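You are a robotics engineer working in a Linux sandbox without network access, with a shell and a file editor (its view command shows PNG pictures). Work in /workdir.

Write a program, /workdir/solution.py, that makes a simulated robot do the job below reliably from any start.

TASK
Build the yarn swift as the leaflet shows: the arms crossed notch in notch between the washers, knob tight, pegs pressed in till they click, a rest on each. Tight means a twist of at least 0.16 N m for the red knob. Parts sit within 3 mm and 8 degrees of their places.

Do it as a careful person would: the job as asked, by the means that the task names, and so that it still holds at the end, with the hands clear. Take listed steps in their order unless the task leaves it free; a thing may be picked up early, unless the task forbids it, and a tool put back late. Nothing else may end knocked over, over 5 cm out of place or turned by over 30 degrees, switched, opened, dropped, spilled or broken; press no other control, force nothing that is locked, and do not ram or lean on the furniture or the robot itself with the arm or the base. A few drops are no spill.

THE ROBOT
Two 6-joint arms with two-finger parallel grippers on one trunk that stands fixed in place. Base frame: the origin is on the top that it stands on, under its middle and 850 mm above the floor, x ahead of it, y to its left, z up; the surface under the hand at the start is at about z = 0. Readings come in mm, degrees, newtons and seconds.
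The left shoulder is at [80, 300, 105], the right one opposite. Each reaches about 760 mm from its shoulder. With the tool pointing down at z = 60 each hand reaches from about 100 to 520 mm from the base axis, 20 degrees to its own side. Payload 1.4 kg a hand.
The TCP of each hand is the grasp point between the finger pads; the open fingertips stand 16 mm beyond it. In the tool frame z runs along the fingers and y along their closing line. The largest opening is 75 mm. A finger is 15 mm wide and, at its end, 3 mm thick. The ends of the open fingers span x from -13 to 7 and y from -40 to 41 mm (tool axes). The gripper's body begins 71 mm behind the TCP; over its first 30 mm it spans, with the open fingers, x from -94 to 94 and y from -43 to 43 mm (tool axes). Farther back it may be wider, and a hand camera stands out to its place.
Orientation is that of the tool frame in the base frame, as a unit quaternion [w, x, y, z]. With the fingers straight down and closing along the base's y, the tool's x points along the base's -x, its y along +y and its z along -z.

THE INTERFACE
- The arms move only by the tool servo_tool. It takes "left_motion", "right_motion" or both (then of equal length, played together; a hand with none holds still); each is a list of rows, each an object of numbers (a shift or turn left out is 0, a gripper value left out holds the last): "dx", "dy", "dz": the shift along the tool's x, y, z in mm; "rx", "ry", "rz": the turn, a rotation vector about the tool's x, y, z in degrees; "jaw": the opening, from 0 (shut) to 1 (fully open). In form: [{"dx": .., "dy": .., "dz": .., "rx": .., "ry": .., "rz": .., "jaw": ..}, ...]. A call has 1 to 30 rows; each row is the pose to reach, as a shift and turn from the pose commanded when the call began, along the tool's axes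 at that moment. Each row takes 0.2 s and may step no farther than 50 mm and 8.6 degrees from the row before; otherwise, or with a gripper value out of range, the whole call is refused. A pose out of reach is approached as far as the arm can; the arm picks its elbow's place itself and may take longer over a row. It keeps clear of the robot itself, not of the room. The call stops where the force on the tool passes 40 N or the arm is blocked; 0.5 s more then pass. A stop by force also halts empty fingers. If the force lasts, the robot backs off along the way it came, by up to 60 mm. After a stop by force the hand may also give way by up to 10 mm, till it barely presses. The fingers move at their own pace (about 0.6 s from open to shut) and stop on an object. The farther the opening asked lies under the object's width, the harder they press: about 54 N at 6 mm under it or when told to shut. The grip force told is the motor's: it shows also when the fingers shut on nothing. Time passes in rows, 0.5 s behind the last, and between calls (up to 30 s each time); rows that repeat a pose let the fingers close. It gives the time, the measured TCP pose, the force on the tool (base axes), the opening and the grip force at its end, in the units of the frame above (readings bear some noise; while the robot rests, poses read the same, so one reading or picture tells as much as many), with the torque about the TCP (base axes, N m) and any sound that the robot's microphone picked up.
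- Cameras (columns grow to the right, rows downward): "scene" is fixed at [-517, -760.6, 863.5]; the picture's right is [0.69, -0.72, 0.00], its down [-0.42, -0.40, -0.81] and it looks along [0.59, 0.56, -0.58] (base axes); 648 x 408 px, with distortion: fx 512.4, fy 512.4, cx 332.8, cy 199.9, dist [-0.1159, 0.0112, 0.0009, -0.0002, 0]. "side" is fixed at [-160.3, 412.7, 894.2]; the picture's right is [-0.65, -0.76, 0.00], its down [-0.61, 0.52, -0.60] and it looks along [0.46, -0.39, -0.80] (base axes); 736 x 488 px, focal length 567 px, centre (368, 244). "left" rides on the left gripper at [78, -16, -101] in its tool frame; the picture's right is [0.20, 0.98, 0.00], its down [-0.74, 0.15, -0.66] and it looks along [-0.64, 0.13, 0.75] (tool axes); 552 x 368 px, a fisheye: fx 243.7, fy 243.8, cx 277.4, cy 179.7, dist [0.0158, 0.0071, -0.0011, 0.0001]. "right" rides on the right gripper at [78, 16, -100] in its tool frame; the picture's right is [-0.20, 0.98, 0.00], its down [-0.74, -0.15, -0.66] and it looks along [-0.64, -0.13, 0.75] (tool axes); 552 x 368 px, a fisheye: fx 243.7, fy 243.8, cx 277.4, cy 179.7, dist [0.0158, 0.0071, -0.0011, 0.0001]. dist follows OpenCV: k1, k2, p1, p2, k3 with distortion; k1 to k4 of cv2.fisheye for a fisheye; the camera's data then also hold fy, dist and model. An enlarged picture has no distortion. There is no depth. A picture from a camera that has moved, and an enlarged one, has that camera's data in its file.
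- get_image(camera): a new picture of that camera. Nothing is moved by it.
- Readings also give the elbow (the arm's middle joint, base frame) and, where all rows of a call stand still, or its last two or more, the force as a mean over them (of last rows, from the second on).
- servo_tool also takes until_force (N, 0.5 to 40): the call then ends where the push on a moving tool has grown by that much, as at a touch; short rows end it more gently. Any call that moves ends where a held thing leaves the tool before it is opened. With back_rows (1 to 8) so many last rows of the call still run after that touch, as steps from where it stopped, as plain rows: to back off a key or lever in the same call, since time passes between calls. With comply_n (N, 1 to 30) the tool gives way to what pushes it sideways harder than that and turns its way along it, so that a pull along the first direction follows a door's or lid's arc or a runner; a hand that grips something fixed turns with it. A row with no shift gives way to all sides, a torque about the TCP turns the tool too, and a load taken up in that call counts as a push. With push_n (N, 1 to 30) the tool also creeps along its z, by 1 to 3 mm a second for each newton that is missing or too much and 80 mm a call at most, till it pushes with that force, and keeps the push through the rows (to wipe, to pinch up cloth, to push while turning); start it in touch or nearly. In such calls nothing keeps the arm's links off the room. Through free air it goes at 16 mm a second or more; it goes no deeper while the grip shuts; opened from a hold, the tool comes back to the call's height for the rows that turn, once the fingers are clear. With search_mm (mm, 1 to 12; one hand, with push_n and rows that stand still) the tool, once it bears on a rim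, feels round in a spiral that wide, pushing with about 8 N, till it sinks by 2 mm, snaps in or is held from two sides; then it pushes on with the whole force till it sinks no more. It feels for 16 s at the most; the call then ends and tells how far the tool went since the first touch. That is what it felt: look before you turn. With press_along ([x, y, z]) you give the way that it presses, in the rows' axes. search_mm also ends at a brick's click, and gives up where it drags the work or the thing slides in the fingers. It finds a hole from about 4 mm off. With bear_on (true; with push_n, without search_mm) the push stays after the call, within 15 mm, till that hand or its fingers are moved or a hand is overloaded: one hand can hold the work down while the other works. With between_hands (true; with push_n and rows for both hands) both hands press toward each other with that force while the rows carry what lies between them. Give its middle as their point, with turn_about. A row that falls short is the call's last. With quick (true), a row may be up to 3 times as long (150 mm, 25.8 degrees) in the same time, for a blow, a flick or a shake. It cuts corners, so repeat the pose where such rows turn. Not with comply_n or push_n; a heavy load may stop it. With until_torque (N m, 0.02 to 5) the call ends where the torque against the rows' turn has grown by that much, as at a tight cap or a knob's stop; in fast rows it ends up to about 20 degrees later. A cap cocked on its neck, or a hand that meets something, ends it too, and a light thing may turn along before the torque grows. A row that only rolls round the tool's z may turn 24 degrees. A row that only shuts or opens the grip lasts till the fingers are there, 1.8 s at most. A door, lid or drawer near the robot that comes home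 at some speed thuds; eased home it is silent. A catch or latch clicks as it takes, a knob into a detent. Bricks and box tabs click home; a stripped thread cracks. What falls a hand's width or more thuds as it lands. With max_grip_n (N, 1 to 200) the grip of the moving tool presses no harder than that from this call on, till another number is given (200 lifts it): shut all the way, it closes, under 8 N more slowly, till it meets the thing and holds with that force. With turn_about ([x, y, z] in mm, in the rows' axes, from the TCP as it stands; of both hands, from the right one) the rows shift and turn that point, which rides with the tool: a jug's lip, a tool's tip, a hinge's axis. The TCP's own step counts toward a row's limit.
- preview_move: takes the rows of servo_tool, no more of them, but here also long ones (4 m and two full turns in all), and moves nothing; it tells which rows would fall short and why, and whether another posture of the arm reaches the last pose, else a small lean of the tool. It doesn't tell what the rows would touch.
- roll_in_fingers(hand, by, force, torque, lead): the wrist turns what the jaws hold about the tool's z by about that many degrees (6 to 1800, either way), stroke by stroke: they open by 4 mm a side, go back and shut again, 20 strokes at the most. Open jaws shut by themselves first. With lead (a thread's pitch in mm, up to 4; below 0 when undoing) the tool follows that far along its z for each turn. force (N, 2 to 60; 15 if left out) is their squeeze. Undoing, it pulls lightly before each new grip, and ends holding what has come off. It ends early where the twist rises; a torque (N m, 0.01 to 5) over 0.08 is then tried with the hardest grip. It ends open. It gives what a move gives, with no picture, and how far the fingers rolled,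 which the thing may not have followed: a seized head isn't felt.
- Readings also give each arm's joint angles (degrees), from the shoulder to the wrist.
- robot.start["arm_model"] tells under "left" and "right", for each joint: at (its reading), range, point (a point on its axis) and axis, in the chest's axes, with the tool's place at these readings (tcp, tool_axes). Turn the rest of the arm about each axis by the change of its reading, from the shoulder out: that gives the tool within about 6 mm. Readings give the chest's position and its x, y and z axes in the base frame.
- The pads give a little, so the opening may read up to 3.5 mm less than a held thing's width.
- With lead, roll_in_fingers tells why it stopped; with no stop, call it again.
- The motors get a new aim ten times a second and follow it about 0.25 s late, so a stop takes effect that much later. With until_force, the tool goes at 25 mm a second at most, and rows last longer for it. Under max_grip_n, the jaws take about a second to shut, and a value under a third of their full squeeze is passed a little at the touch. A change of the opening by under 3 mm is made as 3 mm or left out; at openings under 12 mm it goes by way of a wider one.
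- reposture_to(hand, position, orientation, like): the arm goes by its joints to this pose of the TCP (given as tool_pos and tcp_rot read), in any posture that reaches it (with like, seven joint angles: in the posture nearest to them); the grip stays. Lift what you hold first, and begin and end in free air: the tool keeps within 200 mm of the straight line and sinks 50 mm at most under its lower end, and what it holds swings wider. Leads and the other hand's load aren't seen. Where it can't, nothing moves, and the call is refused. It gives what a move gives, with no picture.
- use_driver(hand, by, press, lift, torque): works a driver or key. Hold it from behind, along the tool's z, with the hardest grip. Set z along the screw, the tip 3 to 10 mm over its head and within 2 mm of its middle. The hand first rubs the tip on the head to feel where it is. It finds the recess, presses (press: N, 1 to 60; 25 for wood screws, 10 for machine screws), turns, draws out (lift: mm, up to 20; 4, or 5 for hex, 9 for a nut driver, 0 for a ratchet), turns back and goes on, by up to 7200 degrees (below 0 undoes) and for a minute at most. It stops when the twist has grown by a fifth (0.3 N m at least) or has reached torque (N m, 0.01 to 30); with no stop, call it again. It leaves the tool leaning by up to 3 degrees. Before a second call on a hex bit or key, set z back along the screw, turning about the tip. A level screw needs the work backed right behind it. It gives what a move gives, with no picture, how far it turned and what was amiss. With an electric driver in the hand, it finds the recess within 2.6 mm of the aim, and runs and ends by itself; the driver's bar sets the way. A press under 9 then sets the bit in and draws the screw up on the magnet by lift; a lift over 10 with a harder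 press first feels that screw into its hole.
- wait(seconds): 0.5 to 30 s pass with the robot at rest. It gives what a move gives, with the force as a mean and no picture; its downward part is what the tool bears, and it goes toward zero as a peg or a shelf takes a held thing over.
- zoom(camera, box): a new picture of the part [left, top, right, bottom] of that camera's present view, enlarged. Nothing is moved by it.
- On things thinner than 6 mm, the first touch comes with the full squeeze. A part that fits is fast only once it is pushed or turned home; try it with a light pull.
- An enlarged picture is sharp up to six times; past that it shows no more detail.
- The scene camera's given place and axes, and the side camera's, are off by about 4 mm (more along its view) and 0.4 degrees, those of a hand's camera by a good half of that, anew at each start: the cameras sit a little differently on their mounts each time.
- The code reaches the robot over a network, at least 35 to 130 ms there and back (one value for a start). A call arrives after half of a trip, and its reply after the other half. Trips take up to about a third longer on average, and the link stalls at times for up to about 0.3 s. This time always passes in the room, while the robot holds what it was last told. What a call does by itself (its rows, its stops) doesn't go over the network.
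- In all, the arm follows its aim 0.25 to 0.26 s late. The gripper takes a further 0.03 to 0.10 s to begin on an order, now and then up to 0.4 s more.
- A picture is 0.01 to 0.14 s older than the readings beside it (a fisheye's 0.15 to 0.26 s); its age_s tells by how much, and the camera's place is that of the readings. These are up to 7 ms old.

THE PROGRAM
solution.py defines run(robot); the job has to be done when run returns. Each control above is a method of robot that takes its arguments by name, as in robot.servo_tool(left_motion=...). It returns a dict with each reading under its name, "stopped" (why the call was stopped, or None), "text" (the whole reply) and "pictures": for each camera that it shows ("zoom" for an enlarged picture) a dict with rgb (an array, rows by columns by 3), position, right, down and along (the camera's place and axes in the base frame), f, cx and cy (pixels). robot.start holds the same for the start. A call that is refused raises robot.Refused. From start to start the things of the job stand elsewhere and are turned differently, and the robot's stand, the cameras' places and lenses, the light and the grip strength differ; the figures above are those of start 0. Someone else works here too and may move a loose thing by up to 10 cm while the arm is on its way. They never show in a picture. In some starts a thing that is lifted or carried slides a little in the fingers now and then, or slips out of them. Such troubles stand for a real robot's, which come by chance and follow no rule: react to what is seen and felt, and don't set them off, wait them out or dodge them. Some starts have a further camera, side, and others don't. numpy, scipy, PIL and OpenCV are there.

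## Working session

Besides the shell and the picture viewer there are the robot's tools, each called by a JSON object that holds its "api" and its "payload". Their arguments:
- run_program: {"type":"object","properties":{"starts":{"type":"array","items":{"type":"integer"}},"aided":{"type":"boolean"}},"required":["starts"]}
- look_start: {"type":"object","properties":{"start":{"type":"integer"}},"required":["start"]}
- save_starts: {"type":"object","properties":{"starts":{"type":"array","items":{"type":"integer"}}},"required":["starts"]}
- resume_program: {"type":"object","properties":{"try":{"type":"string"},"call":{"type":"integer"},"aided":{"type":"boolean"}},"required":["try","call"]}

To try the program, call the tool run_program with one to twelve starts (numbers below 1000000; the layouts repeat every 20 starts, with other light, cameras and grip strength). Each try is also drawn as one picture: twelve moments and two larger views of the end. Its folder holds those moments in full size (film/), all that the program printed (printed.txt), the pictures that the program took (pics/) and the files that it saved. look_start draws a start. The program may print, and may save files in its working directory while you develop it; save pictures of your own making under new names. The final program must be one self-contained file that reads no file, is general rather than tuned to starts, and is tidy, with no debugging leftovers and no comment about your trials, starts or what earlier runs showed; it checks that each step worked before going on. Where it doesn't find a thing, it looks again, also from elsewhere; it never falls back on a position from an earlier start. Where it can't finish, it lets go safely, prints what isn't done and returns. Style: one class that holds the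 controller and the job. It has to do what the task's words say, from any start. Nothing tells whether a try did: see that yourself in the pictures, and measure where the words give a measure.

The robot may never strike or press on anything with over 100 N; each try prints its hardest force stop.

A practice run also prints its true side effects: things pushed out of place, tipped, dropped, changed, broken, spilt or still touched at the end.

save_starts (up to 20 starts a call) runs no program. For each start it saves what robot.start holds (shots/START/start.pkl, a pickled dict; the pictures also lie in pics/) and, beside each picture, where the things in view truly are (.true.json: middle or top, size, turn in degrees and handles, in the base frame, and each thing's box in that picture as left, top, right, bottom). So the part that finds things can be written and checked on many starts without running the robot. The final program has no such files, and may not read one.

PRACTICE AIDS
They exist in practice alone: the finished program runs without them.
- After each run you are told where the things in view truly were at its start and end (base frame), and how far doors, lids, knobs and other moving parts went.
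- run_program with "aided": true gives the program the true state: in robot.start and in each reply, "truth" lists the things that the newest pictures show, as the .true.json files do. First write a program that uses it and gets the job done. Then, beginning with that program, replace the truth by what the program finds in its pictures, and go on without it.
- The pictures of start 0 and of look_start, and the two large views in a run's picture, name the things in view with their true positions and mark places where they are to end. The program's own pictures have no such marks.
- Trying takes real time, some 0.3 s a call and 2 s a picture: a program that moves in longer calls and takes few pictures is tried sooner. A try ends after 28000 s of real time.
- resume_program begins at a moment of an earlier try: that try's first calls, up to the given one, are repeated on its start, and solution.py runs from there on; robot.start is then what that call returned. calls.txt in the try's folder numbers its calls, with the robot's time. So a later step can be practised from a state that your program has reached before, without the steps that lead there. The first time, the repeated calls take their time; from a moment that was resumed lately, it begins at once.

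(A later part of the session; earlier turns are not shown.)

```bash
cd /workdir && cat src/core.py src/find.py
```

```text
"""Builds the yarn swift: washer, crossed arms, washer, knob, four pegs, four rests.

Lengths are in mm and angles in degrees; poses are 4x4 matrices. The parts are
found by colour in the hand cameras and measured by fitting their edges. The same
fits tell how far the joints lie from their readings.
"""
from itertools import count, product, takewhile
from types import SimpleNamespace as Bag

import cv2
import numpy as np
from scipy.linalg import block_diag
from scipy.spatial import cKDTree
from scipy.spatial.transform import Rotation

inv, norm = np.linalg.inv, np.linalg.norm


def frame(at=(0, 0, 0), turn=(0, 0, 0)):
    """The pose with this position and rotation vector."""
    pose = np.eye(4)
    pose[:3, :3] = cv2.Rodrigues(np.radians(np.array(turn, float)))[0]
    pose[:3, 3] = at
    return pose


def turn_of(pose):
    return Rotation.from_matrix(pose[:3, :3]).as_rotvec(degrees=True)


def carried(pose, points):
    """Points as placed by one pose, or by each of a stack of poses."""
    return np.asarray(points) @ np.swapaxes(pose[..., :3, :3], -1, -2) + (
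        pose[:3, 3] if pose.ndim == 2 else pose[:, None, :3, 3])


def nudged(pose, shift=(0, 0, 0), turn=(0, 0, 0), about=None):
    """The pose turned about a point (its own origin by default), then shifted."""
    about = pose[:3, 3] if about is None else np.asarray(about, float)
    return frame(about + shift, turn) @ frame(-about) @ pose


def pointing(at, yaw, lean):
    """A tool pose with the fingers down, leaning towards the heading yaw."""
    return frame(at, (0, 0, yaw)) @ frame(turn=(0, 180 - lean, 0))


def heading(vector):
    return np.degrees(np.arctan2(vector[1], vector[0]))


def wrapped(angle, period=360):
    return (angle + period / 2) % period - period / 2


def slant(pose):
    return np.degrees(np.arccos(np.clip(pose[2, 2], -1, 1)))


def segment(a, b, gap=1.5):
    """Edge samples along a line, each a point and its tangent."""
    a, b = np.array(a, float), np.array(b, float)
    size = max(2, round(norm(b - a) / gap))
    along = (np.arange(size)[:, None] + .5) / size
    return np.hstack([a + (b - a) * along, np.tile((b - a) / norm(b - a), (size, 1))])


def circle(radius, z, x=0):
    angle = np.linspace(0, 2 * np.pi, int(np.clip(5 * radius, 24, 160)), endpoint=False)
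    cos, sin, flat = np.cos(angle), np.sin(angle), 0 * angle
    return np.c_[x + radius * cos, radius * sin, flat + z, -sin, cos, flat]


def ring(radius, z):
    return circle(radius, z)[::int(np.clip(5 * radius, 24, 160)) // 8, :3]


def turned_shape(profile, bore=0, slack=.15):
    """A round part, given by (radius, height) corners from its foot up; its edges lie within slack of that."""
    radii, heights = np.array(profile, float).T
    rims = profile + [(bore, 0), (bore, heights[-1])] * bool(bore)

    def inside(p):
        return np.hypot(p[..., 0], p[..., 1]) < np.interp(p[..., 2], heights, radii) - .25

    wide, edges = radii.max(), np.vstack([circle(r, z) for r, z in rims])
    skin = [circle(np.interp(z, heights, radii), z)[::6, :3] for z in np.arange(0, heights[-1], 6)]
    return Bag(edges=edges, skin=np.vstack([edges[::4, :3], *skin]), profile=profile, inside=inside, slack=slack,
               low=np.array([-wide, -wide, 0]), high=np.array([wide, wide, heights[-1]]))


def arm_shape(notch_up):
    """A swift arm along x, with its notch, its bore and its two peg holes."""
    side = [(-130, 0), (130, 0), (130, 18), (15.4, 18), (15.4, 8.85), (-15.4, 8.85), (-15.4, 18), (-130, 18)]
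    holes = [(5.5, 0, 0), (5.5, 8.85, 0)] + [(4.2, z, x) for z in (0, 18) for x in (-112, 112)]
    edges = [circle(*hole) for hole in holes]
    for (x0, z0), (x1, z1) in zip(side, side[1:] + side[:1]):
        edges += [segment((x0, y, z0), (x1, y, z1), 2.5) for y in (-15, 15)]
        edges += [segment((x0, -15, z0), (x0, 15, z0), 2)]
    edges = np.vstack(edges)
    if not notch_up:
        edges = edges * [1, 1, -1, 1, 1, -1] + [0, 0, 18, 0, 0, 0]

    def inside(p):
        return (np.abs(p[..., 0]) > 15.6) | ((p[..., 2] if notch_up else 18 - p[..., 2]) < 8.6)

    return Bag(edges=edges, skin=np.array(list(product(range(-130, 131, 10), (-15, 0, 15), (0, 18))), float),
               profile=[], inside=inside, slack=.15, low=np.array([-130, -15, 0]), high=np.array([130, 15, 18]))


def gripper_shape(opening):
    """The gripper in the tool frame: the outline of its fingertips, its skin and the space that it hides."""
    outline = [((6.7, 2.8, 13.5), (6.55, 6.4, -6)), ((6.6, 2.1, 15.1), (6.25, .9, 15)),
               ((4.9, -.1, 14.85), (-3.4, -.1, 14.8)), ((-5.8, -.1, 13.3), (-17.6, -.1, 0))]
    edges = [segment(*[(x, side * (opening / 2 + y), z) for x, y, z in ends], gap=1)
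             for ends in outline for side in (-1, 1)]

    def thickness(back):
        return 3.5 + .19 * back + .25 * np.maximum(back - 35, 0)

    def inside(p):
        back, out = 16 - p[..., 2], np.abs(p[..., 1]) - opening / 2
        return (back > 85) | ((out > -.8) & (out < thickness(back)) & (p[..., 0] > -6.5 - .9 * back))

    skin = [(x, side * (opening / 2 + out), 16 - back) for back in (0, 8, 18, 30, 45, 60) for side in (-1, 1)
            for out in (0, thickness(back)) for x in np.linspace(6.5, -4.5 - .9 * back, 2 + back // 12)]
    skin += product(np.linspace(-94, 10, 7), np.linspace(-43, 43, 6), (-71, -105, -140))
    skin += product((40, 60, 80, 100), np.linspace(-43, 43, 6), (-80, -110))
    return Bag(edges=np.vstack(edges), skin=np.array(skin), profile=[], inside=inside, slack=.15,
               low=np.array([-80, -opening / 2 - 35, -110]), high=np.array([8, opening / 2 + 35, 16.5]))


def kind(shape, colour, spread, body, around=(), guides=((0, 0, 0),), **handling):
    """A kind of part.

    Its colour is (log red/green, log blue/green, log brightness), seen at the body points and not at
    those around. The guides are its points that must line up when it is put on. For handling: the jaws
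    span its width at the point spot, depth beyond the TCP, coming from rise above at one of the leans.
    """
    return Bag(shape=shape, colour=np.array(colour), spread=np.array(spread), body=np.array(body, float),
               around=np.array(around, float).reshape(-1, 3), guides=guides, **handling)


ARM = dict(body=[(0, 0, 14), (-112, 0, 18), (112, 0, 18)], guides=[(-30, 0, 0), (30, 0, 0)],
           width=30, spot=(33, 0, 10), depth=10, rise=22, leans=(25, 32, 39), squeeze=200)
KINDS = {
    'base': kind(turned_shape([(70, 1), (70.2, 8.5), (66.3, 11), (66, 14), (20, 15), (18, 49), (17, 50), (5, 50),
                               (5, 86), (4, 87.5), (4, 99), (3, 101)]),
                 (.36, -.47, 4.8), (.11, .12, .6), [(0, 0, 30), *ring(58, 12), *ring(35, 12)], ring(84, 5)),
    'washer': kind(turned_shape([(16, 0), (16, 9)], bore=5.45),
                   (.02, -.05, 5.45), (.07, .1, .35), ring(11, 8), ring(25, 5),
                   width=32, spot=(0, 0, 7.5), depth=10.5, rise=16, leans=(25, 32, 18, 39), squeeze=30),
    'dark arm': kind(arm_shape(notch_up=True), (.36, -.25, 4.4), (.13, .13, .6), **ARM),
    'pale arm': kind(arm_shape(notch_up=False), (.13, -.27, 5.3), (.1, .14, .4), **ARM),
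    'knob': kind(turned_shape([(10, 0), (10, 7), (14.4, 7.8), (14.4, 19.6), (11.85, 22.8)], slack=.55),
                 (1., -.05, 4.4), (.35, .13, .7), ring(8, 12), ring(26, 12),
                 width=29, spot=(0, 0, 13.5), depth=6, rise=26, leans=(25, 32, 18, 39), squeeze=30),
    'peg': kind(turned_shape([(3, 0), (4, 1.5), (4, 11), (7, 11), (7, 91), (5.85, 96), (3, 99)]),
                (.45, -.6, 4.4), (.13, .16, .7), [(0, 0, z) for z in (50, 16, 28, 40, 62, 74, 86, 94)],
                [(0, 0, -8), (0, 0, 114), *[(0, y, z) for y in (-14, 14) for z in (30, 55, 80)]],
                width=14, spot=(0, 0, 80), depth=4, rise=36, leans=(15, 22, 29), squeeze=200),
    'rest': kind(turned_shape([(19, 0), (19, 9), (11.5, 16)], bore=7.6),
                 (-.75, -.04, 4.6), (.35, .13, .7), ring(14, 9), ring(28, 6),
                 width=38, spot=(0, 0, 7.5), depth=10.5, rise=22, leans=(22, 29, 36), squeeze=30),
}
    # Finding and following the parts

    RESTING = (10, 10, .5, .5, .5, 10)
    HELD = (1.2, .6, 2, .7, 2, .7)

    def new_part(self, name, pose):
        return Bag(number=next(self.numbers), name=name, shape=KINDS[name].shape, pose=pose, attitude=pose,
                   play=self.RESTING, hand=None, parent=None, seat=None, match=0, seen=0)

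    def loose(self, name=None):
        return [part for part in self.parts
                if part.parent is None and part.hand is None and name in (None, part.name)]

    def mounted(self, *names):
        return [part for part in self.parts if part.parent is not None and (not names or part.name in names)]

    def place(self, part, pose):
        """Gives a part a new pose; what is mounted on it goes along."""
        move = pose @ inv(part.pose)
        for kin in self.family(part):
            kin.pose = move @ kin.pose

    def spin_cross(self, angle):
        self.place(self.base, nudged(self.base.pose, turn=(0, 0, angle)))

    def level(self, part):
        yaw = heading((part.pose @ inv(part.attitude))[:, 0])
        self.place(part, nudged(part.attitude, (part.pose - part.attitude)[:3, 3] * [1, 1, 0], (0, 0, yaw)))

    def sweep(self, view, part, signs, shifts=((0,), (0,), (0,)), turns=((0,), (0,), (0,)), about=None):
        """Gives a part that move, out of a grid, which lays the outlines of these signs best on the picture."""
        outlines = [(sign.pose, self.outline(view, sign, self.in_sight(view))) for sign in signs]
        edges = np.vstack([np.c_[carried(pose, e[:, :3]), e[:, 3:] @ pose[:3, :3].T] for pose, e in outlines])
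        if len(edges) < 20:
            return
        parent = self.parent_in_camera(view, part)
        moves = np.array([nudged(np.eye(4), move[:3], move[3:], part.pose[:3, 3] if about is None else about)
                          for move in product(*shifts, *turns)])
        blur = max(1.3, .8 * view.focal[0] / np.median(norm(carried(parent, edges[:, :3]), axis=1)))
        travel = norm(carried(moves, edges[::10, :3]) - edges[::10, :3], axis=-1).mean(1)
        best = np.argmax(self.edge_scores(view, parent @ moves, edges, blur) - .003 * travel)
        self.place(part, moves[best] @ part.pose)

    def in_sight(self, view):
        return [part for part in self.parts if (part.hand is None or part.hand is view.hand) and self.in_picture(
            view, carried(self.parent_in_camera(view, part) @ part.pose, part.shape.skin[::5])).any()]

    def nearby(self, view, distance):
        return [part for part in self.in_sight(view) if norm(
            carried(self.parent_in_camera(view, part) @ part.pose, part.shape.skin), axis=1).min() < distance]

    def track(self, view, reach, only):
        """Finds these parts again within reach of where they were; each one's match tells if it is there."""
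        hand, grid = view.hand, np.linspace(-reach, reach, 2 * round(reach / 1.2) + 1)
        before = {part.number: part.pose for part in self.parts}
        visible = self.in_sight(view)
        parts = [part for part in self.parts if part in only and any(kin in visible for kin in self.family(part))]
        for part in self.parts:
            part.match = part.seen = 0
        for part in parts:
            if part.hand is hand:
                self.sweep(view, part, [part], (np.arange(-5, 6), (-1, 0, 1), np.arange(-5, 6)),
                           ((0,), np.arange(-6, 7, 2), (0,)), about=np.zeros(3))
            elif part.parent is None:
                self.level(part)
                signs = [kin for kin in self.family(part) if kin is part or reach < 5 or kin.name in ('washer', 'knob')]
                if part not in visible:
                    signs = self.family(part)
                yaws = np.arange(-3, 4, 1.5) if 'arm' in part.name else (0,)
                self.sweep(view, part, signs, (grid, grid, (0,)), ((0,), (0,), yaws))
        self.track_cross(view, [part for part in parts if part.parent], min(reach, 12))
        bias, doubt, starts = hand.bias, hand.doubt, [part.pose for part in self.parts]
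        self.fit(view, parts, self.in_sight(view))
        found = [part for part in parts if self.matches(part)]
        if len(found) < len(parts):
            hand.bias, hand.doubt = bias, doubt
            for part, start in zip(self.parts, starts):
                part.pose = start
            self.fit(view, found, self.in_sight(view))
        for part in self.parts:
            if not self.is_there(self.lineage(part)[-1]):
                part.pose = before[part.number]

    def track_cross(self, view, parts, reach):
        """Finds how the mounted arms have swung and dipped, and how the pegs lean."""
        arms, dips = [part for part in parts if 'arm' in part.name], np.arange(-4.5, 4.6, .5)
        if arms:
            self.sweep(view, self.base, arms, turns=((0,), (0,), np.arange(-reach - 2, reach + 2.1, .5)))
            self.sweep(view, self.mounted('dark arm')[0], arms, turns=(dips, dips, (-1, -.5, 0, .5, 1)))
        for peg in parts:
            if peg.name == 'peg':
                self.sweep(view, peg, [peg], turns=(dips, dips, (0,)))

    @staticmethod
    def matches(part):
        return part.seen > 20 and part.match > .5

    def is_there(self, part):
        """Whether the last look showed the part where it is thought to be; the base may show by what is on it."""
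        seen = sum(kin.seen for kin in self.family(part))
        return self.matches(part) or seen > 100 and sum(kin.seen * kin.match for kin in self.family(part)) > .68 * seen

    def likeness(self, view, name):
        """For each pixel, how much it looks like this kind of part; for an arm, like one of its holes."""
        image, marks = view.image, 1
        if 'arm' in name:
            image = cv2.morphologyEx(image, cv2.MORPH_CLOSE, cv2.getStructuringElement(cv2.MORPH_ELLIPSE, (19, 19)))
            marks = np.clip((1 - view.image.sum(-1) / (image.sum(-1) + 1) - .15) / .25, 0, 1)
        red, green, blue = np.moveaxis(np.log(image + 8), -1, 0)
        colour = np.stack([red - green, blue - green, (red + green + blue) / 3], -1)
        alike = np.exp(-(((colour - KINDS[name].colour) / KINDS[name].spread) ** 2).sum(-1) / 4) * marks
        return cv2.dilate(alike.astype(np.float32), np.ones((7, 7) if 'arm' in name else (1, 1)))

    def attitudes(self, name):
        """The ways in which a part may rest, over the origin."""
        if 'arm' in name:
            return [frame((0, 0, self.BOARD), (0, 0, yaw)) for yaw in range(0, 180, 2)]
        return [frame((0, 0, {'base': 0, 'peg': self.RACK}.get(name, self.BOARD)))]

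    def candidates(self, view, name, most):
        """The likeliest poses for parts of this kind that are not known yet."""
        alike, room, sort = self.likeness(view, name), self.parent_in_camera(view), KINDS[name]

        def seen_at(points):
            points = carried(room, points.reshape(-1, 3)).reshape(points.shape)
            return self.colours(alike, self.project(view, points)) * self.in_picture(view, points, 0)

        table = np.dstack([*np.mgrid[90:540:3, -600:600:3], np.zeros((150, 400))])
        table = table[:, np.abs(table[0, :, 1] - inv(room)[1, 3]) < self.SIGHT]
        ranked = []
        for attitude in self.attitudes(name):
            points = carried(attitude, np.vstack([sort.body, sort.around]))
            spots = table[seen_at(table + points[0]) > .3]
            if len(spots):
                values = seen_at(spots[:30000, None] + points)
                around = values[:, len(sort.body):].sum(1) / max(1, len(sort.around))
                scores = values[:, :len(sort.body)].mean(1) - around
                ranked += [(score, spot, attitude) for score, spot in zip(scores, spots) if score > .35]
        found, taken = [], []
        for _, spot, attitude in sorted(ranked, key=lambda entry: -entry[0]):
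            if len(found) < most and all(norm(spot - other) > 20 for other in taken):
                taken.append(spot)
                part = self.new_part(name, frame(spot) @ attitude)
                body = carried(room @ part.pose, sort.body)
                if self.hidden(view, body, self.in_sight(view) + found).mean() < .5:
                    found.append(part)
        return found

    def discover(self, view, names):
        """Adds to the known parts those of these kinds that the picture shows."""
        new = {name: self.candidates(view, name, self.missing(name) + 2) for name in names if self.missing(name)}
        self.parts += [part for parts in new.values() for part in parts]
        self.track(view, 7, self.nearby(view, self.SIGHT))
        for name, parts in new.items():
            for part in sorted(parts, key=lambda part: part.match * np.sqrt(part.seen)):
                if self.missing(name) < 0 or not self.is_there(part):
                    self.parts.remove(part)

    def missing(self, name):
        return self.COUNT.get(name, 1) - sum(part.name == name for part in self.parts)
```

```bash
cd /workdir && cat src/see.py; cat dev/build.sh dev/resume.sh; ls dev; cat dev/log*.py 2>/dev/null | head -150
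```

```text
class SwiftBuilder:
    JOINTS = [0, 1, 3, 4, 5, 6]
    COUNT = {'washer': 2, 'peg': 4, 'rest': 4}
    BOARD, RACK = 8, 17
    SIGHT = 400

    def __init__(self, robot):
        self.robot = robot
        self.now, self.heard = robot.start, ''
        self.left, self.right = self.new_hand('left'), self.new_hand('right')
        self.parts, self.numbers = [], count()

    def new_hand(self, side):
        model, chest = self.now['arm_model'][side], np.array(self.now['chest position'])
        zero, limits, points, axes = (np.array(model[key], float)[self.JOINTS]
                                      for key in ('at', 'range', 'point', 'axis'))
        tool = frame(model['tcp'] + chest, Rotation.from_matrix(np.array(model['tool_axes']).T).as_rotvec(degrees=True))
        hand = Bag(side=side, zero=zero, limits=limits, points=points + chest, axes=axes / norm(axes, axis=1)[:, None],
                   tool=tool, bias=np.zeros(9), seen_at=zero, looks=0, held=None)
        causes = block_diag(np.diag([.5, .7, .8, 2.5, 2, 2.5]), 2 * np.eye(3))
        causes[6:, :6] = -self.forward(hand, zero)[1][:3] @ causes[:6, :6]
        hand.doubt = causes @ causes.T
        hand.foot = hand.points[0] * [1, 1, 0]
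        self.take_stock(hand)
        hand.mount = hand.told_mount = inv(hand.aim) @ self.camera_pose(self.now['pictures'][side])
        hand.first_view = self.view_of(hand, self.now['pictures'][side])
        return hand

    # Kinematics

    def read(self, hand, name):
        return np.array(self.now[f'{hand.side}_{name}'], float)

    def read_pose(self, hand):
        turn = Rotation.from_quat(np.roll(self.read(hand, 'tcp_rot'), -1)).as_rotvec(degrees=True)
        return frame(self.read(hand, 'tool_pos'), turn)

    @staticmethod
    def forward(hand, joints):
        """The tool's pose at these joint angles, and its shift and turn per degree of each joint."""
        link, points, axes = np.eye(4), [], []
        for point, axis, angle in zip(hand.points, hand.axes, joints - hand.zero):
            points.append(carried(link, point))
            axes.append(link[:3, :3] @ axis)
            link = link @ frame(point, axis * angle) @ frame(-point)
        tool = link @ hand.tool
        return tool, np.hstack([np.radians(np.cross(axes, tool[:3, 3] - points)), axes]).T

    def true_tool(self, hand, joints):
        """Like forward, but with the bias: six joint offsets and a shift of the whole arm."""
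        tool, rates = self.forward(hand, joints + hand.bias[:6])
        return frame(hand.bias[6:]) @ tool, np.hstack([rates, np.eye(6, 3)])

    def solve(self, hand, pose, joints=None):
        """The joint angles that come nearest to a pose."""
        joints = hand.zero if joints is None else joints
        weight = np.array([1, 1, 1, 3.5, 3.5, 3.5]) ** 2
        for _ in range(40):
            tool, rates = self.forward(hand, joints)
            miss = np.r_[pose[:3, 3] - tool[:3, 3], turn_of(pose @ inv(tool))]
            if np.abs(miss).max() < .002:
                break
            step = np.linalg.solve(rates.T * weight @ rates + .01 * np.eye(6), rates.T * weight @ miss)
            joints = joints + step * min(1, 25 / np.abs(step).max())
        return joints

    # Pictures

    @staticmethod
    def camera_pose(picture):
        axes = np.array([picture['right'], picture['down'], picture['along']], float).T
        return frame(picture['position'], Rotation.from_matrix(axes).as_rotvec(degrees=True))

    def view_of(self, hand, picture):
        camera, hand.looks = self.camera_pose(picture), hand.looks + 1
        off = inv(self.forward(hand, self.joints(hand))[0] @ hand.told_mount) @ camera
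        hand.told_mount = hand.told_mount @ frame(off[:3, 3] / hand.looks, turn_of(off) / hand.looks)
        joints = self.solve(hand, camera @ inv(hand.told_mount))
        drift = .1 + .003 * min(norm(joints - hand.seen_at), 80)
        hand.doubt, hand.seen_at = hand.doubt + drift ** 2 * np.eye(9), joints
        return Bag(hand=hand, joints=joints, image=cv2.GaussianBlur(picture['rgb'].astype(np.float32), (0, 0), .7),
                   focal=np.array([picture['f'], picture.get('fy', picture['f'])]),
                   centre=np.array([picture['cx'], picture['cy']]),
                   fisheye=picture['dist'] if picture.get('model') == 'fisheye' else None,
                   fingers=Bag(shape=gripper_shape(float(self.read(hand, 'width'))), pose=np.eye(4), hand=hand,
                               parent=None, seat=None))

    def parent_in_camera(self, view, part=None):
        """Takes points of the frame that a part's pose is given in (room or tool) to the camera's frame."""
        if part is not None and part.hand is view.hand:
            return inv(view.hand.mount)
        return inv(self.true_tool(view.hand, view.joints)[0] @ view.hand.mount)

    @staticmethod
    def project(view, points):
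        across, depth = points[..., :2], points[..., 2:]
        if view.fisheye is None:
            return across / np.maximum(depth, 1) * view.focal + view.centre
        off = norm(across, axis=-1, keepdims=True) + 1e-9
        angle = np.arctan2(off, depth)
        return across / off * angle * np.polyval([*view.fisheye[::-1], 1], angle ** 2) * view.focal + view.centre

    @staticmethod
    def colours(image, pixels):
        pixels = pixels.astype(np.float32)
        return cv2.remap(image, pixels[..., 0], pixels[..., 1], cv2.INTER_LINEAR, borderMode=cv2.BORDER_REPLICATE)

    def contrast(self, image, pixels, step):
        """The relative change of colour from one side of these pixels to the other."""
        a, b = self.colours(image, pixels + step), self.colours(image, pixels - step)
        return norm(a - b, axis=-1) / (100 + (a + b).mean(axis=(-1, -2), keepdims=True)[..., 0] / 2)

    def in_picture(self, view, points, margin=4):
        pixels = self.project(view, points)
        return ((pixels > margin).all(-1) & (pixels < np.array(view.image.shape[1::-1]) - 1 - margin).all(-1)
                & (points[..., 2] > .48 * norm(points, axis=-1)))

    def hidden(self, view, points, parts):
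        """Which points of the camera's frame lie behind one of these parts."""
        covered = np.zeros(len(points), bool)
        for part in parts:
            back = inv(self.parent_in_camera(view, part) @ part.pose)
            eye, rays = back[:3, 3], points @ back[:3, :3].T + 1e-9
            walls = (np.array([part.shape.low + .2, part.shape.high - .2])[:, None] - eye) / rays
            enter, leave = walls.min(0).max(1).clip(0), walls.max(0).min(1).clip(None, 1)
            hit = np.flatnonzero((enter < leave) & ~covered)
            depths = np.linspace(enter[hit], leave[hit], 40)
            covered[hit] = part.shape.inside(eye + depths[..., None] * rays[hit]).any(0)
        return covered

    def outline(self, view, part, others=()):
        """The edge samples of a part that should be in sight, in its own frame."""
        placed = self.parent_in_camera(view, part) @ part.pose
        eye, edges = inv(placed)[:3, 3], [part.shape.edges]
        for (r0, z0), (r1, z1) in zip(part.shape.profile, part.shape.profile[1:]):
            if z1 - z0 > 2:
                graze = (r0 + (r1 - r0) * (eye[2] - z0) / (z1 - z0)) / np.hypot(*eye[:2])
                for side in (-1, 1) if abs(graze) < 1 else ():
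                    angle = np.arctan2(eye[1], eye[0]) + side * np.arccos(graze)
                    ends = [(r * np.cos(angle), r * np.sin(angle), z) for r, z in ((r0, z0), (r1, z1))]
                    edges.append(segment(*ends))
        edges = np.vstack(edges)
        edges = edges[self.in_picture(view, carried(placed, edges[:, :3]))]
        if part is view.fingers:
            return edges
        blockers = [view.fingers, part] + [other for other in others if other is not part]
        return edges[~self.hidden(view, carried(placed, edges[:, :3]), blockers)]

    def traced(self, view, placed, edges):
        """Edge samples as pixels, with their normals in the picture."""
        pixels = self.project(view, carried(placed, edges[:, :3]))
        along = self.project(view, carried(placed, edges[:, :3] + .2 * edges[:, 3:])) - pixels
        return pixels, along[..., ::-1] * [1, -1] / (norm(along, axis=-1, keepdims=True) + 1e-9)

    def edge_scores(self, view, placements, edges, blur):
        """How well the edge samples lie on edges of the picture under each placement."""
        edges = edges[::len(edges) // 150 + 1]
        pixels, normals = self.traced(view, placements, edges)
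        image = cv2.GaussianBlur(view.image, (0, 0), blur / 2)
        return np.tanh(self.contrast(image, pixels, normals * blur) / .2).mean(-1)

    def nearest_edges(self, view, pixels, normals, span):
        """How far along its normal each sample finds an edge, and how clear that edge is."""
        offsets = np.arange(-span - 1, span + 1.01, .5)
        change = self.contrast(view.image, pixels[:, None] + normals[:, None] * offsets[:, None], normals[:, None])
        before, peak, after = change[:, :-2], change[:, 1:-1], change[:, 2:]
        clear = np.where((peak > before) & (peak >= after), np.tanh(np.maximum(peak - .02, 0) / .08), 0)
        best = np.arange(len(pixels)), (clear * np.exp(-(offsets[1:-1] / span) ** 2)).argmax(1)
        bend = np.minimum(before[best] - 2 * peak[best] + after[best], -1e-9)
        return offsets[1:-1][best[1]] + np.clip(.25 * (before[best] - after[best]) / bend, -.5, .5), clear[best]

    def lineage(self, part):
        return [part] + (self.lineage(part.parent) if part.parent else [])

    def family(self, part):
        """A part and all that is mounted on it, parents first."""
        return [part] + [kin for child in self.parts if child.parent is part for kin in self.family(child)]

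    def fit(self, view, watched, others=(), spans=(3, 2, 1.5, 1, .7, .7)):
        """Fits the joints' bias and the parts' poses to the picture; each part's play bounds its move.

        Sets part.match, the share of its outline that was found, and part.seen, that outline's size.
        """
        roots = {id(root): root for root in (self.lineage(part)[-1] for part in watched)}
        parts = [part for root in roots.values() for part in self.family(root)]
        hand, bias = view.hand, view.hand.bias
        prior = block_diag(inv(hand.doubt), *[np.diag(np.array(part.play, float) ** -2) for part in parts])
        change, columns = np.zeros(len(prior)), {id(part): slice(6 * i + 9, 6 * i + 15) for i, part in enumerate(parts)}
        seats = [part.pose if part.seat is None else part.seat for part in parts]
        for part, seat in zip(parts, seats):
            seat = part.parent.pose @ seat if part.parent else seat
            change[columns[id(part)]] = *(part.pose - seat)[:3, 3], *turn_of(part.pose @ inv(seat))
        for number, span in enumerate(spans):
            if number % 3 == 0:
                outlines = [self.outline(view, part, {id(other): other for other in [*watched, *others]}.values())
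                            for part in watched]
            tool, rates = self.true_tool(hand, view.joints)
            rows, misses, weights, scales = [np.zeros((0, len(prior)))], [[]], [[]], [[]]
            for part, edges in zip(watched, outlines):
                part.seen, part.match = len(edges), 0
                if not len(edges):
                    continue
                parent, points = self.parent_in_camera(view, part), carried(part.pose, edges[:, :3])
                pixels, normals = self.traced(view, parent @ part.pose, edges)
                pull = np.stack([((self.project(view, carried(parent, points + .1 * axis)) - pixels) * normals).sum(1)
                                 for axis in np.eye(3)], 1) / .1
                per_mm = np.median(norm(pull, axis=1))
                miss, clear = self.nearest_edges(view, pixels, normals, max(1.5, span * per_mm))
                part.match = np.mean((clear > .2) & (np.abs(miss) < .7 + part.shape.slack * per_mm))
                row = np.zeros((len(edges), len(prior)))
                for kin in self.lineage(part):
                    row[:, columns[id(kin)]] = np.c_[pull, np.radians(np.cross(points - kin.pose[:3, 3], pull))]
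                if part.hand is not hand:
                    row[:, :9] = -np.c_[pull, np.radians(np.cross(points - tool[:3, 3], pull))] @ rates
                rows.append(row)
                misses.append(miss)
                weights.append(clear / (.6 + (.1 + part.shape.slack) * per_mm) ** 2)
                scales.append(np.full(len(edges), max(.4, max(span / 3, part.shape.slack) * per_mm)))
            rows, misses, weights, scales = (np.concatenate(x) for x in (rows, misses, weights, scales))
            step = np.zeros(len(prior))
            for _ in range(6):
                trust = weights / (1 + ((misses - rows @ step) / scales) ** 2)
                knowledge = prior + rows.T * trust @ rows
                step = np.linalg.solve(knowledge, rows.T * trust @ misses - prior @ change)
            change += step
            hand.bias = bias + change[:9]
            for part, seat, move in zip(parts, seats, change[9:].reshape(-1, 6)):
                part.pose = nudged(part.parent.pose @ seat if part.parent else seat, move[:3], move[3:])
        hand.doubt = inv(knowledge)[:9, :9]

    def calibrate(self, view):
        """Corrects the camera's place on the hand by where the open fingertips are seen."""
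        hand, fingers = view.hand, view.fingers
        across = np.arange(-4.8, 4.9, .8)
        placements = np.array([frame(shift) @ inv(hand.mount) for shift in product(across, across, range(-10, 11, 2))])
        fingers.pose = hand.mount @ placements[self.edge_scores(view, placements, fingers.shape.edges, 2.5).argmax()]
        fingers.play = (3, 3, 3, .01, .01, .01)
        self.fit(view, [fingers], spans=(1, 1, .6, .6))
        if fingers.match > .7:
            hand.mount = inv(fingers.pose) @ hand.mount

#!/bin/bash
# dev/build.sh [final] : concatenates the sources; without "final" the logging patch is appended (stdin: extra code)
cd /workdir
{ cat src/core.py; echo; echo; cat src/see.py; for n in find move job; do echo; cat src/$n.py; done
  if [ "$1" != final ]; then echo; echo; cat dev/log.py; cat; fi; } > solution.py
python3 -m py_compile solution.py
#!/bin/bash
# dev/resume.sh stop run_start:step ... : builds solution.py for resuming at those steps; prints the call numbers
cd /workdir
python3 - "$@" <<'P' | dev/build.sh
import sys,pickle,zlib,base64
from types import SimpleNamespace
R=[]
for a in sys.argv[2:]:
    run,k=a.split(':'); k=int(k); n,step,st=pickle.load(open(f'runs/{run}/log.pkl','rb'))['saved'][k]
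    R.append((k,n,st)); print(run,'call',n,step,file=sys.stderr)
print('RESUME[0]=%r'%base64.b64encode(zlib.compress(pickle.dumps(R))))
print('STOP[0]=%s'%sys.argv[1])
P
build.sh
common.py
crop.py
ed.py
exp.py
lg.sh
log.py
mk.sh
mont.py
off.py
resume.sh
show.py
sum.py
vis.py
# ---- dev logging
import pickle, traceback, time, base64, zlib, copy
NAMES={'swift base':'base','nylon washer':'washer','dark swift arm':'dark arm','pale swift arm':'pale arm','red knob':'knob','swift peg':'peg','yarn rest':'rest'}
LOG=[]; VIEWS=[]; STOP=[None]; RESUME=[None]; SAVED={}
np.set_printoptions(precision=1,suppress=True,linewidth=200)
def say(*a): LOG.append(' '.join(str(x) for x in a))
class Spy:
    def __init__(s,r): s.r=r; s.start=r.start; s.Refused=r.Refused; s.n=0; s.truth=r.start.get('truth') or []
    def __getattr__(s,k):
        def f(**kw):
            out=getattr(s.r,k)(**kw); s.n+=1
            if out.get('truth') and out.get('pictures'): s.truth=out['truth']
            if out.get('stopped') or out.get('heard') or 'out of reach' in out.get('text',''): say('      !',s.n,k,out.get('stopped'),out.get('heard'),[v for kk,v in out.items() if 'out of reach' in kk])
            return out
        return f
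def state(b):
    ps=[{k:(v.side if k=='hand' and v else v.number if k=='parent' and v else v) for k,v in vars(p).items() if k!='shape'} for p in b.parts]
    hs={h.side:{k:(v.number if k=='held' and v else Bag(focal=v.focal,centre=v.centre,fisheye=v.fisheye) if k=='first_view' else v) for k,v in vars(h).items()} for h in(b.left,b.right)}
    return copy.deepcopy(dict(parts=ps,hands=hs,now={k:v for k,v in b.now.items() if k not in('pictures','truth','text')},extra={k:v for k,v in vars(b).items() if k not in('robot','now','left','right','parts','numbers')}))
def restore(st,robot):
    st=copy.deepcopy(st); b=SwiftBuilder.__new__(SwiftBuilder); b.robot=robot; b.now=st['now']; b.numbers=count(1000); vars(b).update(st['extra'])
    b.parts=[Bag(**p,shape=KINDS[p['name']].shape) for p in st['parts']]; N={p.number:p for p in b.parts}
    for s,h in st['hands'].items():
        h=Bag(**{'looks':0,**h}); h.held=N.get(h.held); h.first_view.image=np.zeros((368,552,3),np.float32); setattr(b,s,h)
    for p in b.parts: p.hand=getattr(b,p.hand) if p.hand else None; p.parent=N.get(p.parent)
    return b
def wrap(name,after=None,before=None):
    f=getattr(SwiftBuilder,name)
    def g(self,*a,**k):
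        if before: before(self,*a,**k)
        r=f(self,*a,**k)
        if after: after(self,r,*a,**k)
        return r
    setattr(SwiftBuilder,name,g)
def truths(b,name): return [(o,frame(o['centre'])) for o in b.robot.truth if NAMES.get(o['name'])==name]
def room(b,p): return p.pose if p.hand is None else b.tool(p.hand)@p.pose
def tru(b,p):
    c=carried(room(b,p),(p.shape.low+p.shape.high)/2); T=[o for o,_ in truths(b,p.name)]
    if not T: return None,c
    return min(T,key=lambda o:norm(o['centre']-c)),c
def after_track(b,r,view,reach,only=None):
    s=''
    for p in b.parts:
        if p.seen>20 or (only and p is only[0]):
            o,c=tru(b,p); s+=' %s%s%d/%d'%('*' if p.hand else '^' if p.parent else '',p.name[:3],p.match*100,p.seen)
            if o and (p.hand or p.name=='base' or (only and p is only[0])): s+='[%.1f,%.1f,%.1f]'%tuple(c-o['centre'])
            if o and 'arm' in p.name and (p.hand or p.parent): s+='y%.1f(%.0f)'%(wrapped(heading(room(b,p)[:,0]),180),wrapped(o['yaw'],180))
    say('    track',b.robot.n,'Z' if view.fisheye is None else 'F',reach,s)
def after_picture(b,r,hand,points=None):
    VIEWS.append(dict(n=b.robot.n,side=hand.side,state=state(b),truth=b.robot.truth))
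def fr(b,h): return 'F',b.read(h,'force'),'T',np.array2string(b.read(h,'ft_torque'),precision=2),'w',b.read(h,'width'),b.read(h,'grasp_force')
wrap('track',after_track); wrap('picture',after_picture)
wrap('settle',lambda b,r,h,pose,within=.6:say('    settle',b.robot.n,'off %.1f'%b.off_by(h,pose),'trim',h.trim))
wrap('slide',lambda b,r,h,shift,*a,**k:say('    slide',b.robot.n,np.array(shift,float),'short %.1f'%r,'lat',(b.tool(h)-b.meant(h))[:2,3],*fr(b,h)))
wrap('travel',lambda b,r,h,pose,*a:say('   travel',b.robot.n,h.side,pose[:3,3],'yaw %.0f lean %.0f'%(heading(-pose[:3,0]),180-slant(pose)),r,'err',(b.tool(h)-pose)[:3,3]))
wrap('set_jaws',lambda b,r,h,*a:say('    jaws',b.robot.n,a,*fr(b,h)))
wrap('follow',lambda b,r,h,poses,**k:k.get('push') and k['push']!=8 and say('    push',b.robot.n,k['push'],(b.tool(h)-b.meant(h))[:3,3],turn_of(b.tool(h)@inv(b.meant(h))),'z %.1f'%b.tool(h)[2,3],*fr(b,h),b.heard))
wrap('swing',lambda b,r,h,about,angle,*a,**k:say('    swing',b.robot.n,angle,r,(b.tool(h)-b.meant(h))[:3,3],'yaw %.0f'%heading(-b.tool(h)[:3,0]),*fr(b,h)))
wrap('tenon_depth',lambda b,r,h,p:say('    tenon %.1f'%r,*b.debug))
wrap('screwing_stance',lambda b,r,k:say('  screw',r[0].side,r[1:]))
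wrap('calibrate',lambda b,r,v:say('  calibrate',v.hand.side,'%.2f'%v.fingers.match,(inv(v.hand.told_mount)@v.hand.mount)[:3,3]))
wrap('discover',lambda b,r,v,n:say('   discover missing',[(k,b.missing(k)) for k in n if b.missing(k)]))
wrap('plan',lambda b,r,n:say('  plan',n,'%.1f'%r[0],r[1] and r[1].side,r[2] and r[2].pose[:3,3],r[3]))
for _n in('confirm','put_back','lower','wiggle','fetch','put','insert','line_up','spot','turn_cross'): wrap(_n,lambda b,r,*a,_n=_n,**k:say('  ',_n,b.robot.n,r,a[1] if _n=='turn_cross' else ''))
def before_do(b,step):
    k=len(SAVED); SAVED[k]=(b.robot.n,step,state(b)); say('STEP',k,step,'call',b.robot.n,'t',b.now['t'])
    if STOP[0]==k: raise KeyboardInterrupt
wrap('do',None,before_do)
def run(robot):
    spy=Spy(robot); t0=time.time()
    try:
        if RESUME[0]:
            k,n,st=min(pickle.loads(zlib.decompress(base64.b64decode(RESUME[0]))),key=lambda r:abs(r[2]['now']['t']-robot.start.get('t',r[2]['now']['t']))); b=restore(st,spy); spy.n=n
            SAVED.update({i:None for i in range(k)})
            for step in b.STEPS[k:]: b.do(step)
        else: b=SwiftBuilder(spy); b.build()
    except KeyboardInterrupt: pass
    except BaseException: say(traceback.format_exc()); print(traceback.format_exc()[-600:])
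    say('END',spy.n,'real %.0f'%(time.time()-t0)); print('calls',spy.n,'steps',len(SAVED),'real %.0f'%(time.time()-t0))
    open('log.txt','w').write('\n'.join(LOG)+'\n'); pickle.dump(dict(views=VIEWS,saved=SAVED),open('log.pkl','wb'))
```

```bash
cd /workdir && cat dev/ed.py dev/lg.sh dev/sum.py && python3 dev/sum.py 027 6
```

```text
def sub(f,a,b):
    f=f'/workdir/src/{f}.py' if '/' not in f else f; s=open(f).read(); assert s.count(a)>=1,(f,a); open(f,'w').write(s.replace(a,b))
def between(f,a,b,new):
    f=f'/workdir/src/{f}.py' if '/' not in f else f; s=open(f).read(); i=s.index(a); j=s.index(b,i) if b else len(s); open(f,'w').write(s[:i]+new+s[j:])
#!/bin/bash
# dev/lg.sh run_start fromstep [tostep] : condensed log
sed -n "/^STEP $2 /,/^STEP ${3:-99} /p" /workdir/runs/$1/log.txt | grep -v "^    slide [0-9]* \[ *0. *0. *[0-9]\|jaws\|line_up.*True\|spot.*True\|fetch.*True\|put.*True" | sed 's/  */ /g' | cut -c1-${W:-170}
import sys,re,pickle,glob,numpy as np
from types import SimpleNamespace
for d in sorted(glob.glob(f'/workdir/runs/{sys.argv[1]}_start*'),key=lambda d:int(d.split('start')[1])):
    try: L=open(d+'/log.txt').read().split('\n')
    except OSError: print(d,'no log'); continue
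    upto=int(sys.argv[2]) if len(sys.argv)>2 else 99
    out=[]; tw=[]; step=-1; last=None
    for l in L:
        w=l.split()
        if not w: continue
        if w[0]=='STEP':
            step=int(w[1]); t=float(w[-1])
            if last: out.append('%.0fs'%(t-last))
            last=t
            if step>=upto: break
            out.append('|%d'%step)
        elif w[0]=='!' and 'torque grew' not in l: out.append('!'+w[1]+':'+('snap' if 'snap' in l else ' '.join(w[3:])[:40]))
        elif w[0] in('fetch','put','insert','confirm','spot','line_up') and 'False' in l: out.append(w[0]+w[1]+'F')
        elif w[0] in('put_back','wiggle'): out.append(w[0][:3])
        elif w[0]=='turn_cross' and 'True' in l: out.append('T'+w[3])
        elif w[0]=='swing' and w[2] in('-3','-1.5','-2'): tw.append(re.search(r'T \[.*?(\S+) *\]',l).group(1))
        elif w[0]=='tenon': out.append('ten'+w[1])
        elif w[0]=='push' and 'snap' in l: out.append('@'+w[2])
        elif w[0] in('RuntimeError:','Traceback'): out.append(l[:50])
    s=' '.join(out); s=re.sub(r'!\d+:snap ','',s)
    print(d.split('/')[-1][4:],s[:900],'tw',','.join(tw[-4:]))
start1 |0 wig 58s |1 51s |2 57s |3 wig 47s |4 43s |5 184s tw 0.35,0.77
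start3 |0 50s |1 56s |2 wig wig wig wig wig wig insert142F wig wig wig wig wig wig insert200F wig 263s |3 50s |4 40s |5 179s tw 0.41,0.55
start4 |0 wig 66s |1 66s |2 wig wig wig 105s |3 44s |4 52s |5 !265:None None ["row 1 (row 1: the arm can't  175s tw 0.49,0.8
start5 |0 wig 60s |1 wig 68s |2 wig 71s |3 49s |4 39s |5 186s tw 0.36,0.38
start6 !4:None None ['row 4 (row 4: joint 4 at its |0 wig 62s |1 wig 76s |2 wig wig 66s |3 41s |4 35s |5 182s tw 0.44,0.88
start7 |0 wig 56s |1 57s |2 wig 59s |3 42s |4 insert150F 53s |5 185s tw 0.36,0.36
start8 |0 66s |1 insert79F insert89F insert98F insert108F insert117F insert127F put127F put insert162F insert173F insert182F insert196F insert206F insert215F put215F put 375s |2 57s |3 46s |4 insert335F 58s |5 178s tw 0.31,0.31,0.38,0.38
start9 !4:None None ['row 2 (row 2: joint 4 at its !11:None None ['row 10 (row 10: joint 4 at i |0 64s |1 62s |2 wig 56s |3 54s |4 53s |5 !167:None None ['row 16 (row 16: joint 4 at i spot253F 191s tw 0.28,0.31,0.34,0.37
start14 |0 wig 57s |1 wig 51s |2 wig wig wig 91s |3 wig wig wig 77s |4 41s |5 188s tw 0.24,0.32,0.34,0.35
start17 |0 wig 65s |1 47s |2 wig 71s |3 46s |4 insert153F insert160F 61s |5 177s tw 0.35,0.37
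```

```bash
cd /workdir && grep -n "STEP" runs/027_start8/log.txt | head -5; awk '/STEP 1/,/STEP 2/' runs/027_start8/log.txt | cut -c1-200 | head -60
```

```text
45:STEP 0 washer call 21 t 30.1
88:STEP 1 dark arm call 57 t 96.0
327:STEP 2 pale arm call 258 t 470.8
364:STEP 3 washer call 288 t 528.3
401:STEP 4 knob call 314 t 574.6
STEP 1 dark arm call 57 t 96.0
  plan dark arm 3.2 left [321.9 283.1   7.8] 25
   travel 58 left [321.6 254.3  73.9] yaw -91 lean 25 True err [-4.7 -0.1 -0.1]
    track 59 F 10  dar55/328[-0.2,-24.3,-0.0] pal95/283 kno94/198
   spot 59 True 
    settle 60 off 0.8 trim [-0.1 -0.7  0.3 -0.4  0.   0.2]
    track 61 Z 4  dar64/321[-1.4,-19.9,-0.2]
    settle 62 off 0.9 trim [-0.1 -0.7  0.3 -0.4  0.   0.2]
    track 63 Z 4  dar57/327[-2.4,-19.4,-0.2]
   line_up 63 True 
    slide 64 [  0.   0. -22.] short 1.0 lat [0.6 0.8] F [ 1.  -0.7  1.8] T [0.07 0.06 0.02] w 46.6 0.0
    jaws 65 (0, 200) F [ 1.3 -0.7  5.1] T [ 0.22  0.2  -0.06] w 29.6 54.9
    slide 66 [ 0.  0. 14.] short -1.0 lat [-2.4  0.9] F [ 0.3 -0.9 -4.2] T [ 0.   -0.01  0.04] w 29.6 54.9
    slide 67 [ 0.  0. 22.] short -0.8 lat [-2.1  1. ] F [-0.9 -0.3 -3.4] T [ 0.05 -0.06  0.02] w 29.6 55.1
   fetch 67 True 
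   travel 68 left [301.5 -69.3 137.3] yaw -105 lean 25 True err [-2.   0.4  3.4]
    track 69 F 10  *dar59/248[-5.1,-19.2,0.4]y75.2(76) bas75/308[-0.3,-3.5,0.5] ^was93/103
   spot 69 True 
    settle 70 off 1.6 trim [-0.1 -0.7  0.3 -0.4  0.   0.2]
    track 71 Z 4  *dar49/172[-3.8,-18.4,0.1]y75.1(75) bas87/351[1.7,0.4,0.8] ^was96/139
    settle 72 off 1.9 trim [-0.1 -0.7  0.3 -0.4  0.   0.2]
    track 73 Z 4  *dar49/171[-3.7,-18.0,0.4]y75.4(76) bas86/379[1.6,0.7,0.6] ^was98/141
   line_up 73 True 
    settle 76 off 0.6 trim [-0.2 -0.9 -0.  -0.2 -0.1 -0.1]
    slide 77 [-0. -0. -6.] short 0.2 lat [-0.4  0.7] F [ 3.9 -6.1  1.6] T [0.05 0.01 0.11] w 29.4 55.0
    slide 78 [-0. -0. -6.] short 5.7 lat [-0.5  1. ] F [ 2.4 -5.5  2.9] T [0.14 0.01 0.09] w 29.4 55.1
   lower 78 False 
    slide 79 [ 0.  0. 18.] short 8.0 lat [-0.5  0.9] F [-5.   4.4 -4.1] T [-0.06 -0.04  0.05] w 29.4 55.0
   insert 79 False 
   travel 80 left [303.3 -71.2 137.3] yaw -105 lean 25 True err [-3.3  1.1  3.8]
    track 81 F 10  *dar57/249[-3.2,-17.6,-0.9]y75.7(75) bas78/271[2.1,-0.8,0.5] ^was92/85
   spot 81 True 
    settle 82 off 0.9 trim [-0.2 -0.9 -0.  -0.2 -0.1 -0.1]
    track 83 Z 4  *dar42/171[-3.7,-18.0,1.0]y75.0(75) bas85/362[2.1,1.0,0.5] ^was96/140
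   line_up 83 True 
    settle 86 off 0.4 trim [-0.1 -0.9 -0.3 -0.1  0.  -0.1]
    slide 87 [-0. -0. -6.] short 0.5 lat [0.3 0.3] F [ 2.  -6.4  0.8] T [0.03 0.06 0.06] w 29.4 54.6
    slide 88 [-0. -0. -6.] short 5.5 lat [0.1 0.6] F [ 3.9 -4.6  3.3] T [ 0.06 -0.01  0.09] w 29.4 55.1
   lower 88 False 
    slide 89 [ 0.  0. 18.] short 4.3 lat [-0.5  1.2] F [-3.   3.1 -4.3] T [-0.06 -0.09  0.05] w 29.4 55.2
   insert 89 False 
   travel 90 left [302.9 -71.  139. ] yaw -106 lean 27 True err [-2.   0.2  7.1]
    track 91 F 10  *dar57/247[-3.1,-17.9,-1.1]y74.9(74) bas86/231[2.4,0.7,0.5] ^was94/86
   spot 91 True 
    settle 92 off 0.6 trim [-0.1 -0.9 -0.3 -0.1  0.  -0.1]
    track 93 Z 4  *dar42/172[-3.5,-17.7,0.8]y75.2(75) bas90/362[2.3,1.5,0.5] ^was97/141
   line_up 93 True 
    settle 95 off 0.4 trim [-0.1 -0.9 -0.3 -0.1  0.  -0.1]
    slide 96 [-0. -0. -6.] short 0.7 lat [ 0.  -0.1] F [ 3.9 -5.5  1.6] T [0.09 0.   0.07] w 29.4 55.3
    slide 97 [-0. -0. -6.] short 5.6 lat [ 0.1 -0.3] F [ 3.2 -4.9  3.6] T [ 0.11 -0.02  0.06] w 29.4 54.8
   lower 97 False 
    slide 98 [ 0.  0. 18.] short 5.0 lat [-0.1  0.9] F [-2.6  2.5 -4.8] T [-0.06 -0.01  0.05] w 29.4 54.7
   insert 98 False 
   travel 99 left [303.  -70.6 139. ] yaw -106 lean 27 True err [-0.   1.3  5. ]
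    track 100 F 10  *dar62/248[-2.9,-17.7,-1.0]y74.9(75) bas79/283[2.4,1.7,0.5] ^was93/101
   spot 100 True 
    settle 101 off 0.9 trim [-0.1 -0.9 -0.3 -0.1  0.  -0.1]
    track 102 Z 4  *dar43/172[-3.3,-17.6,0.3]y74.9(75) bas89/366[2.3,1.6,0.5] ^was98/106
   line_up 102 True 
    settle 104 off 0.6 trim [-0.1 -0.9 -0.3 -0.1  0.  -0.1]
```

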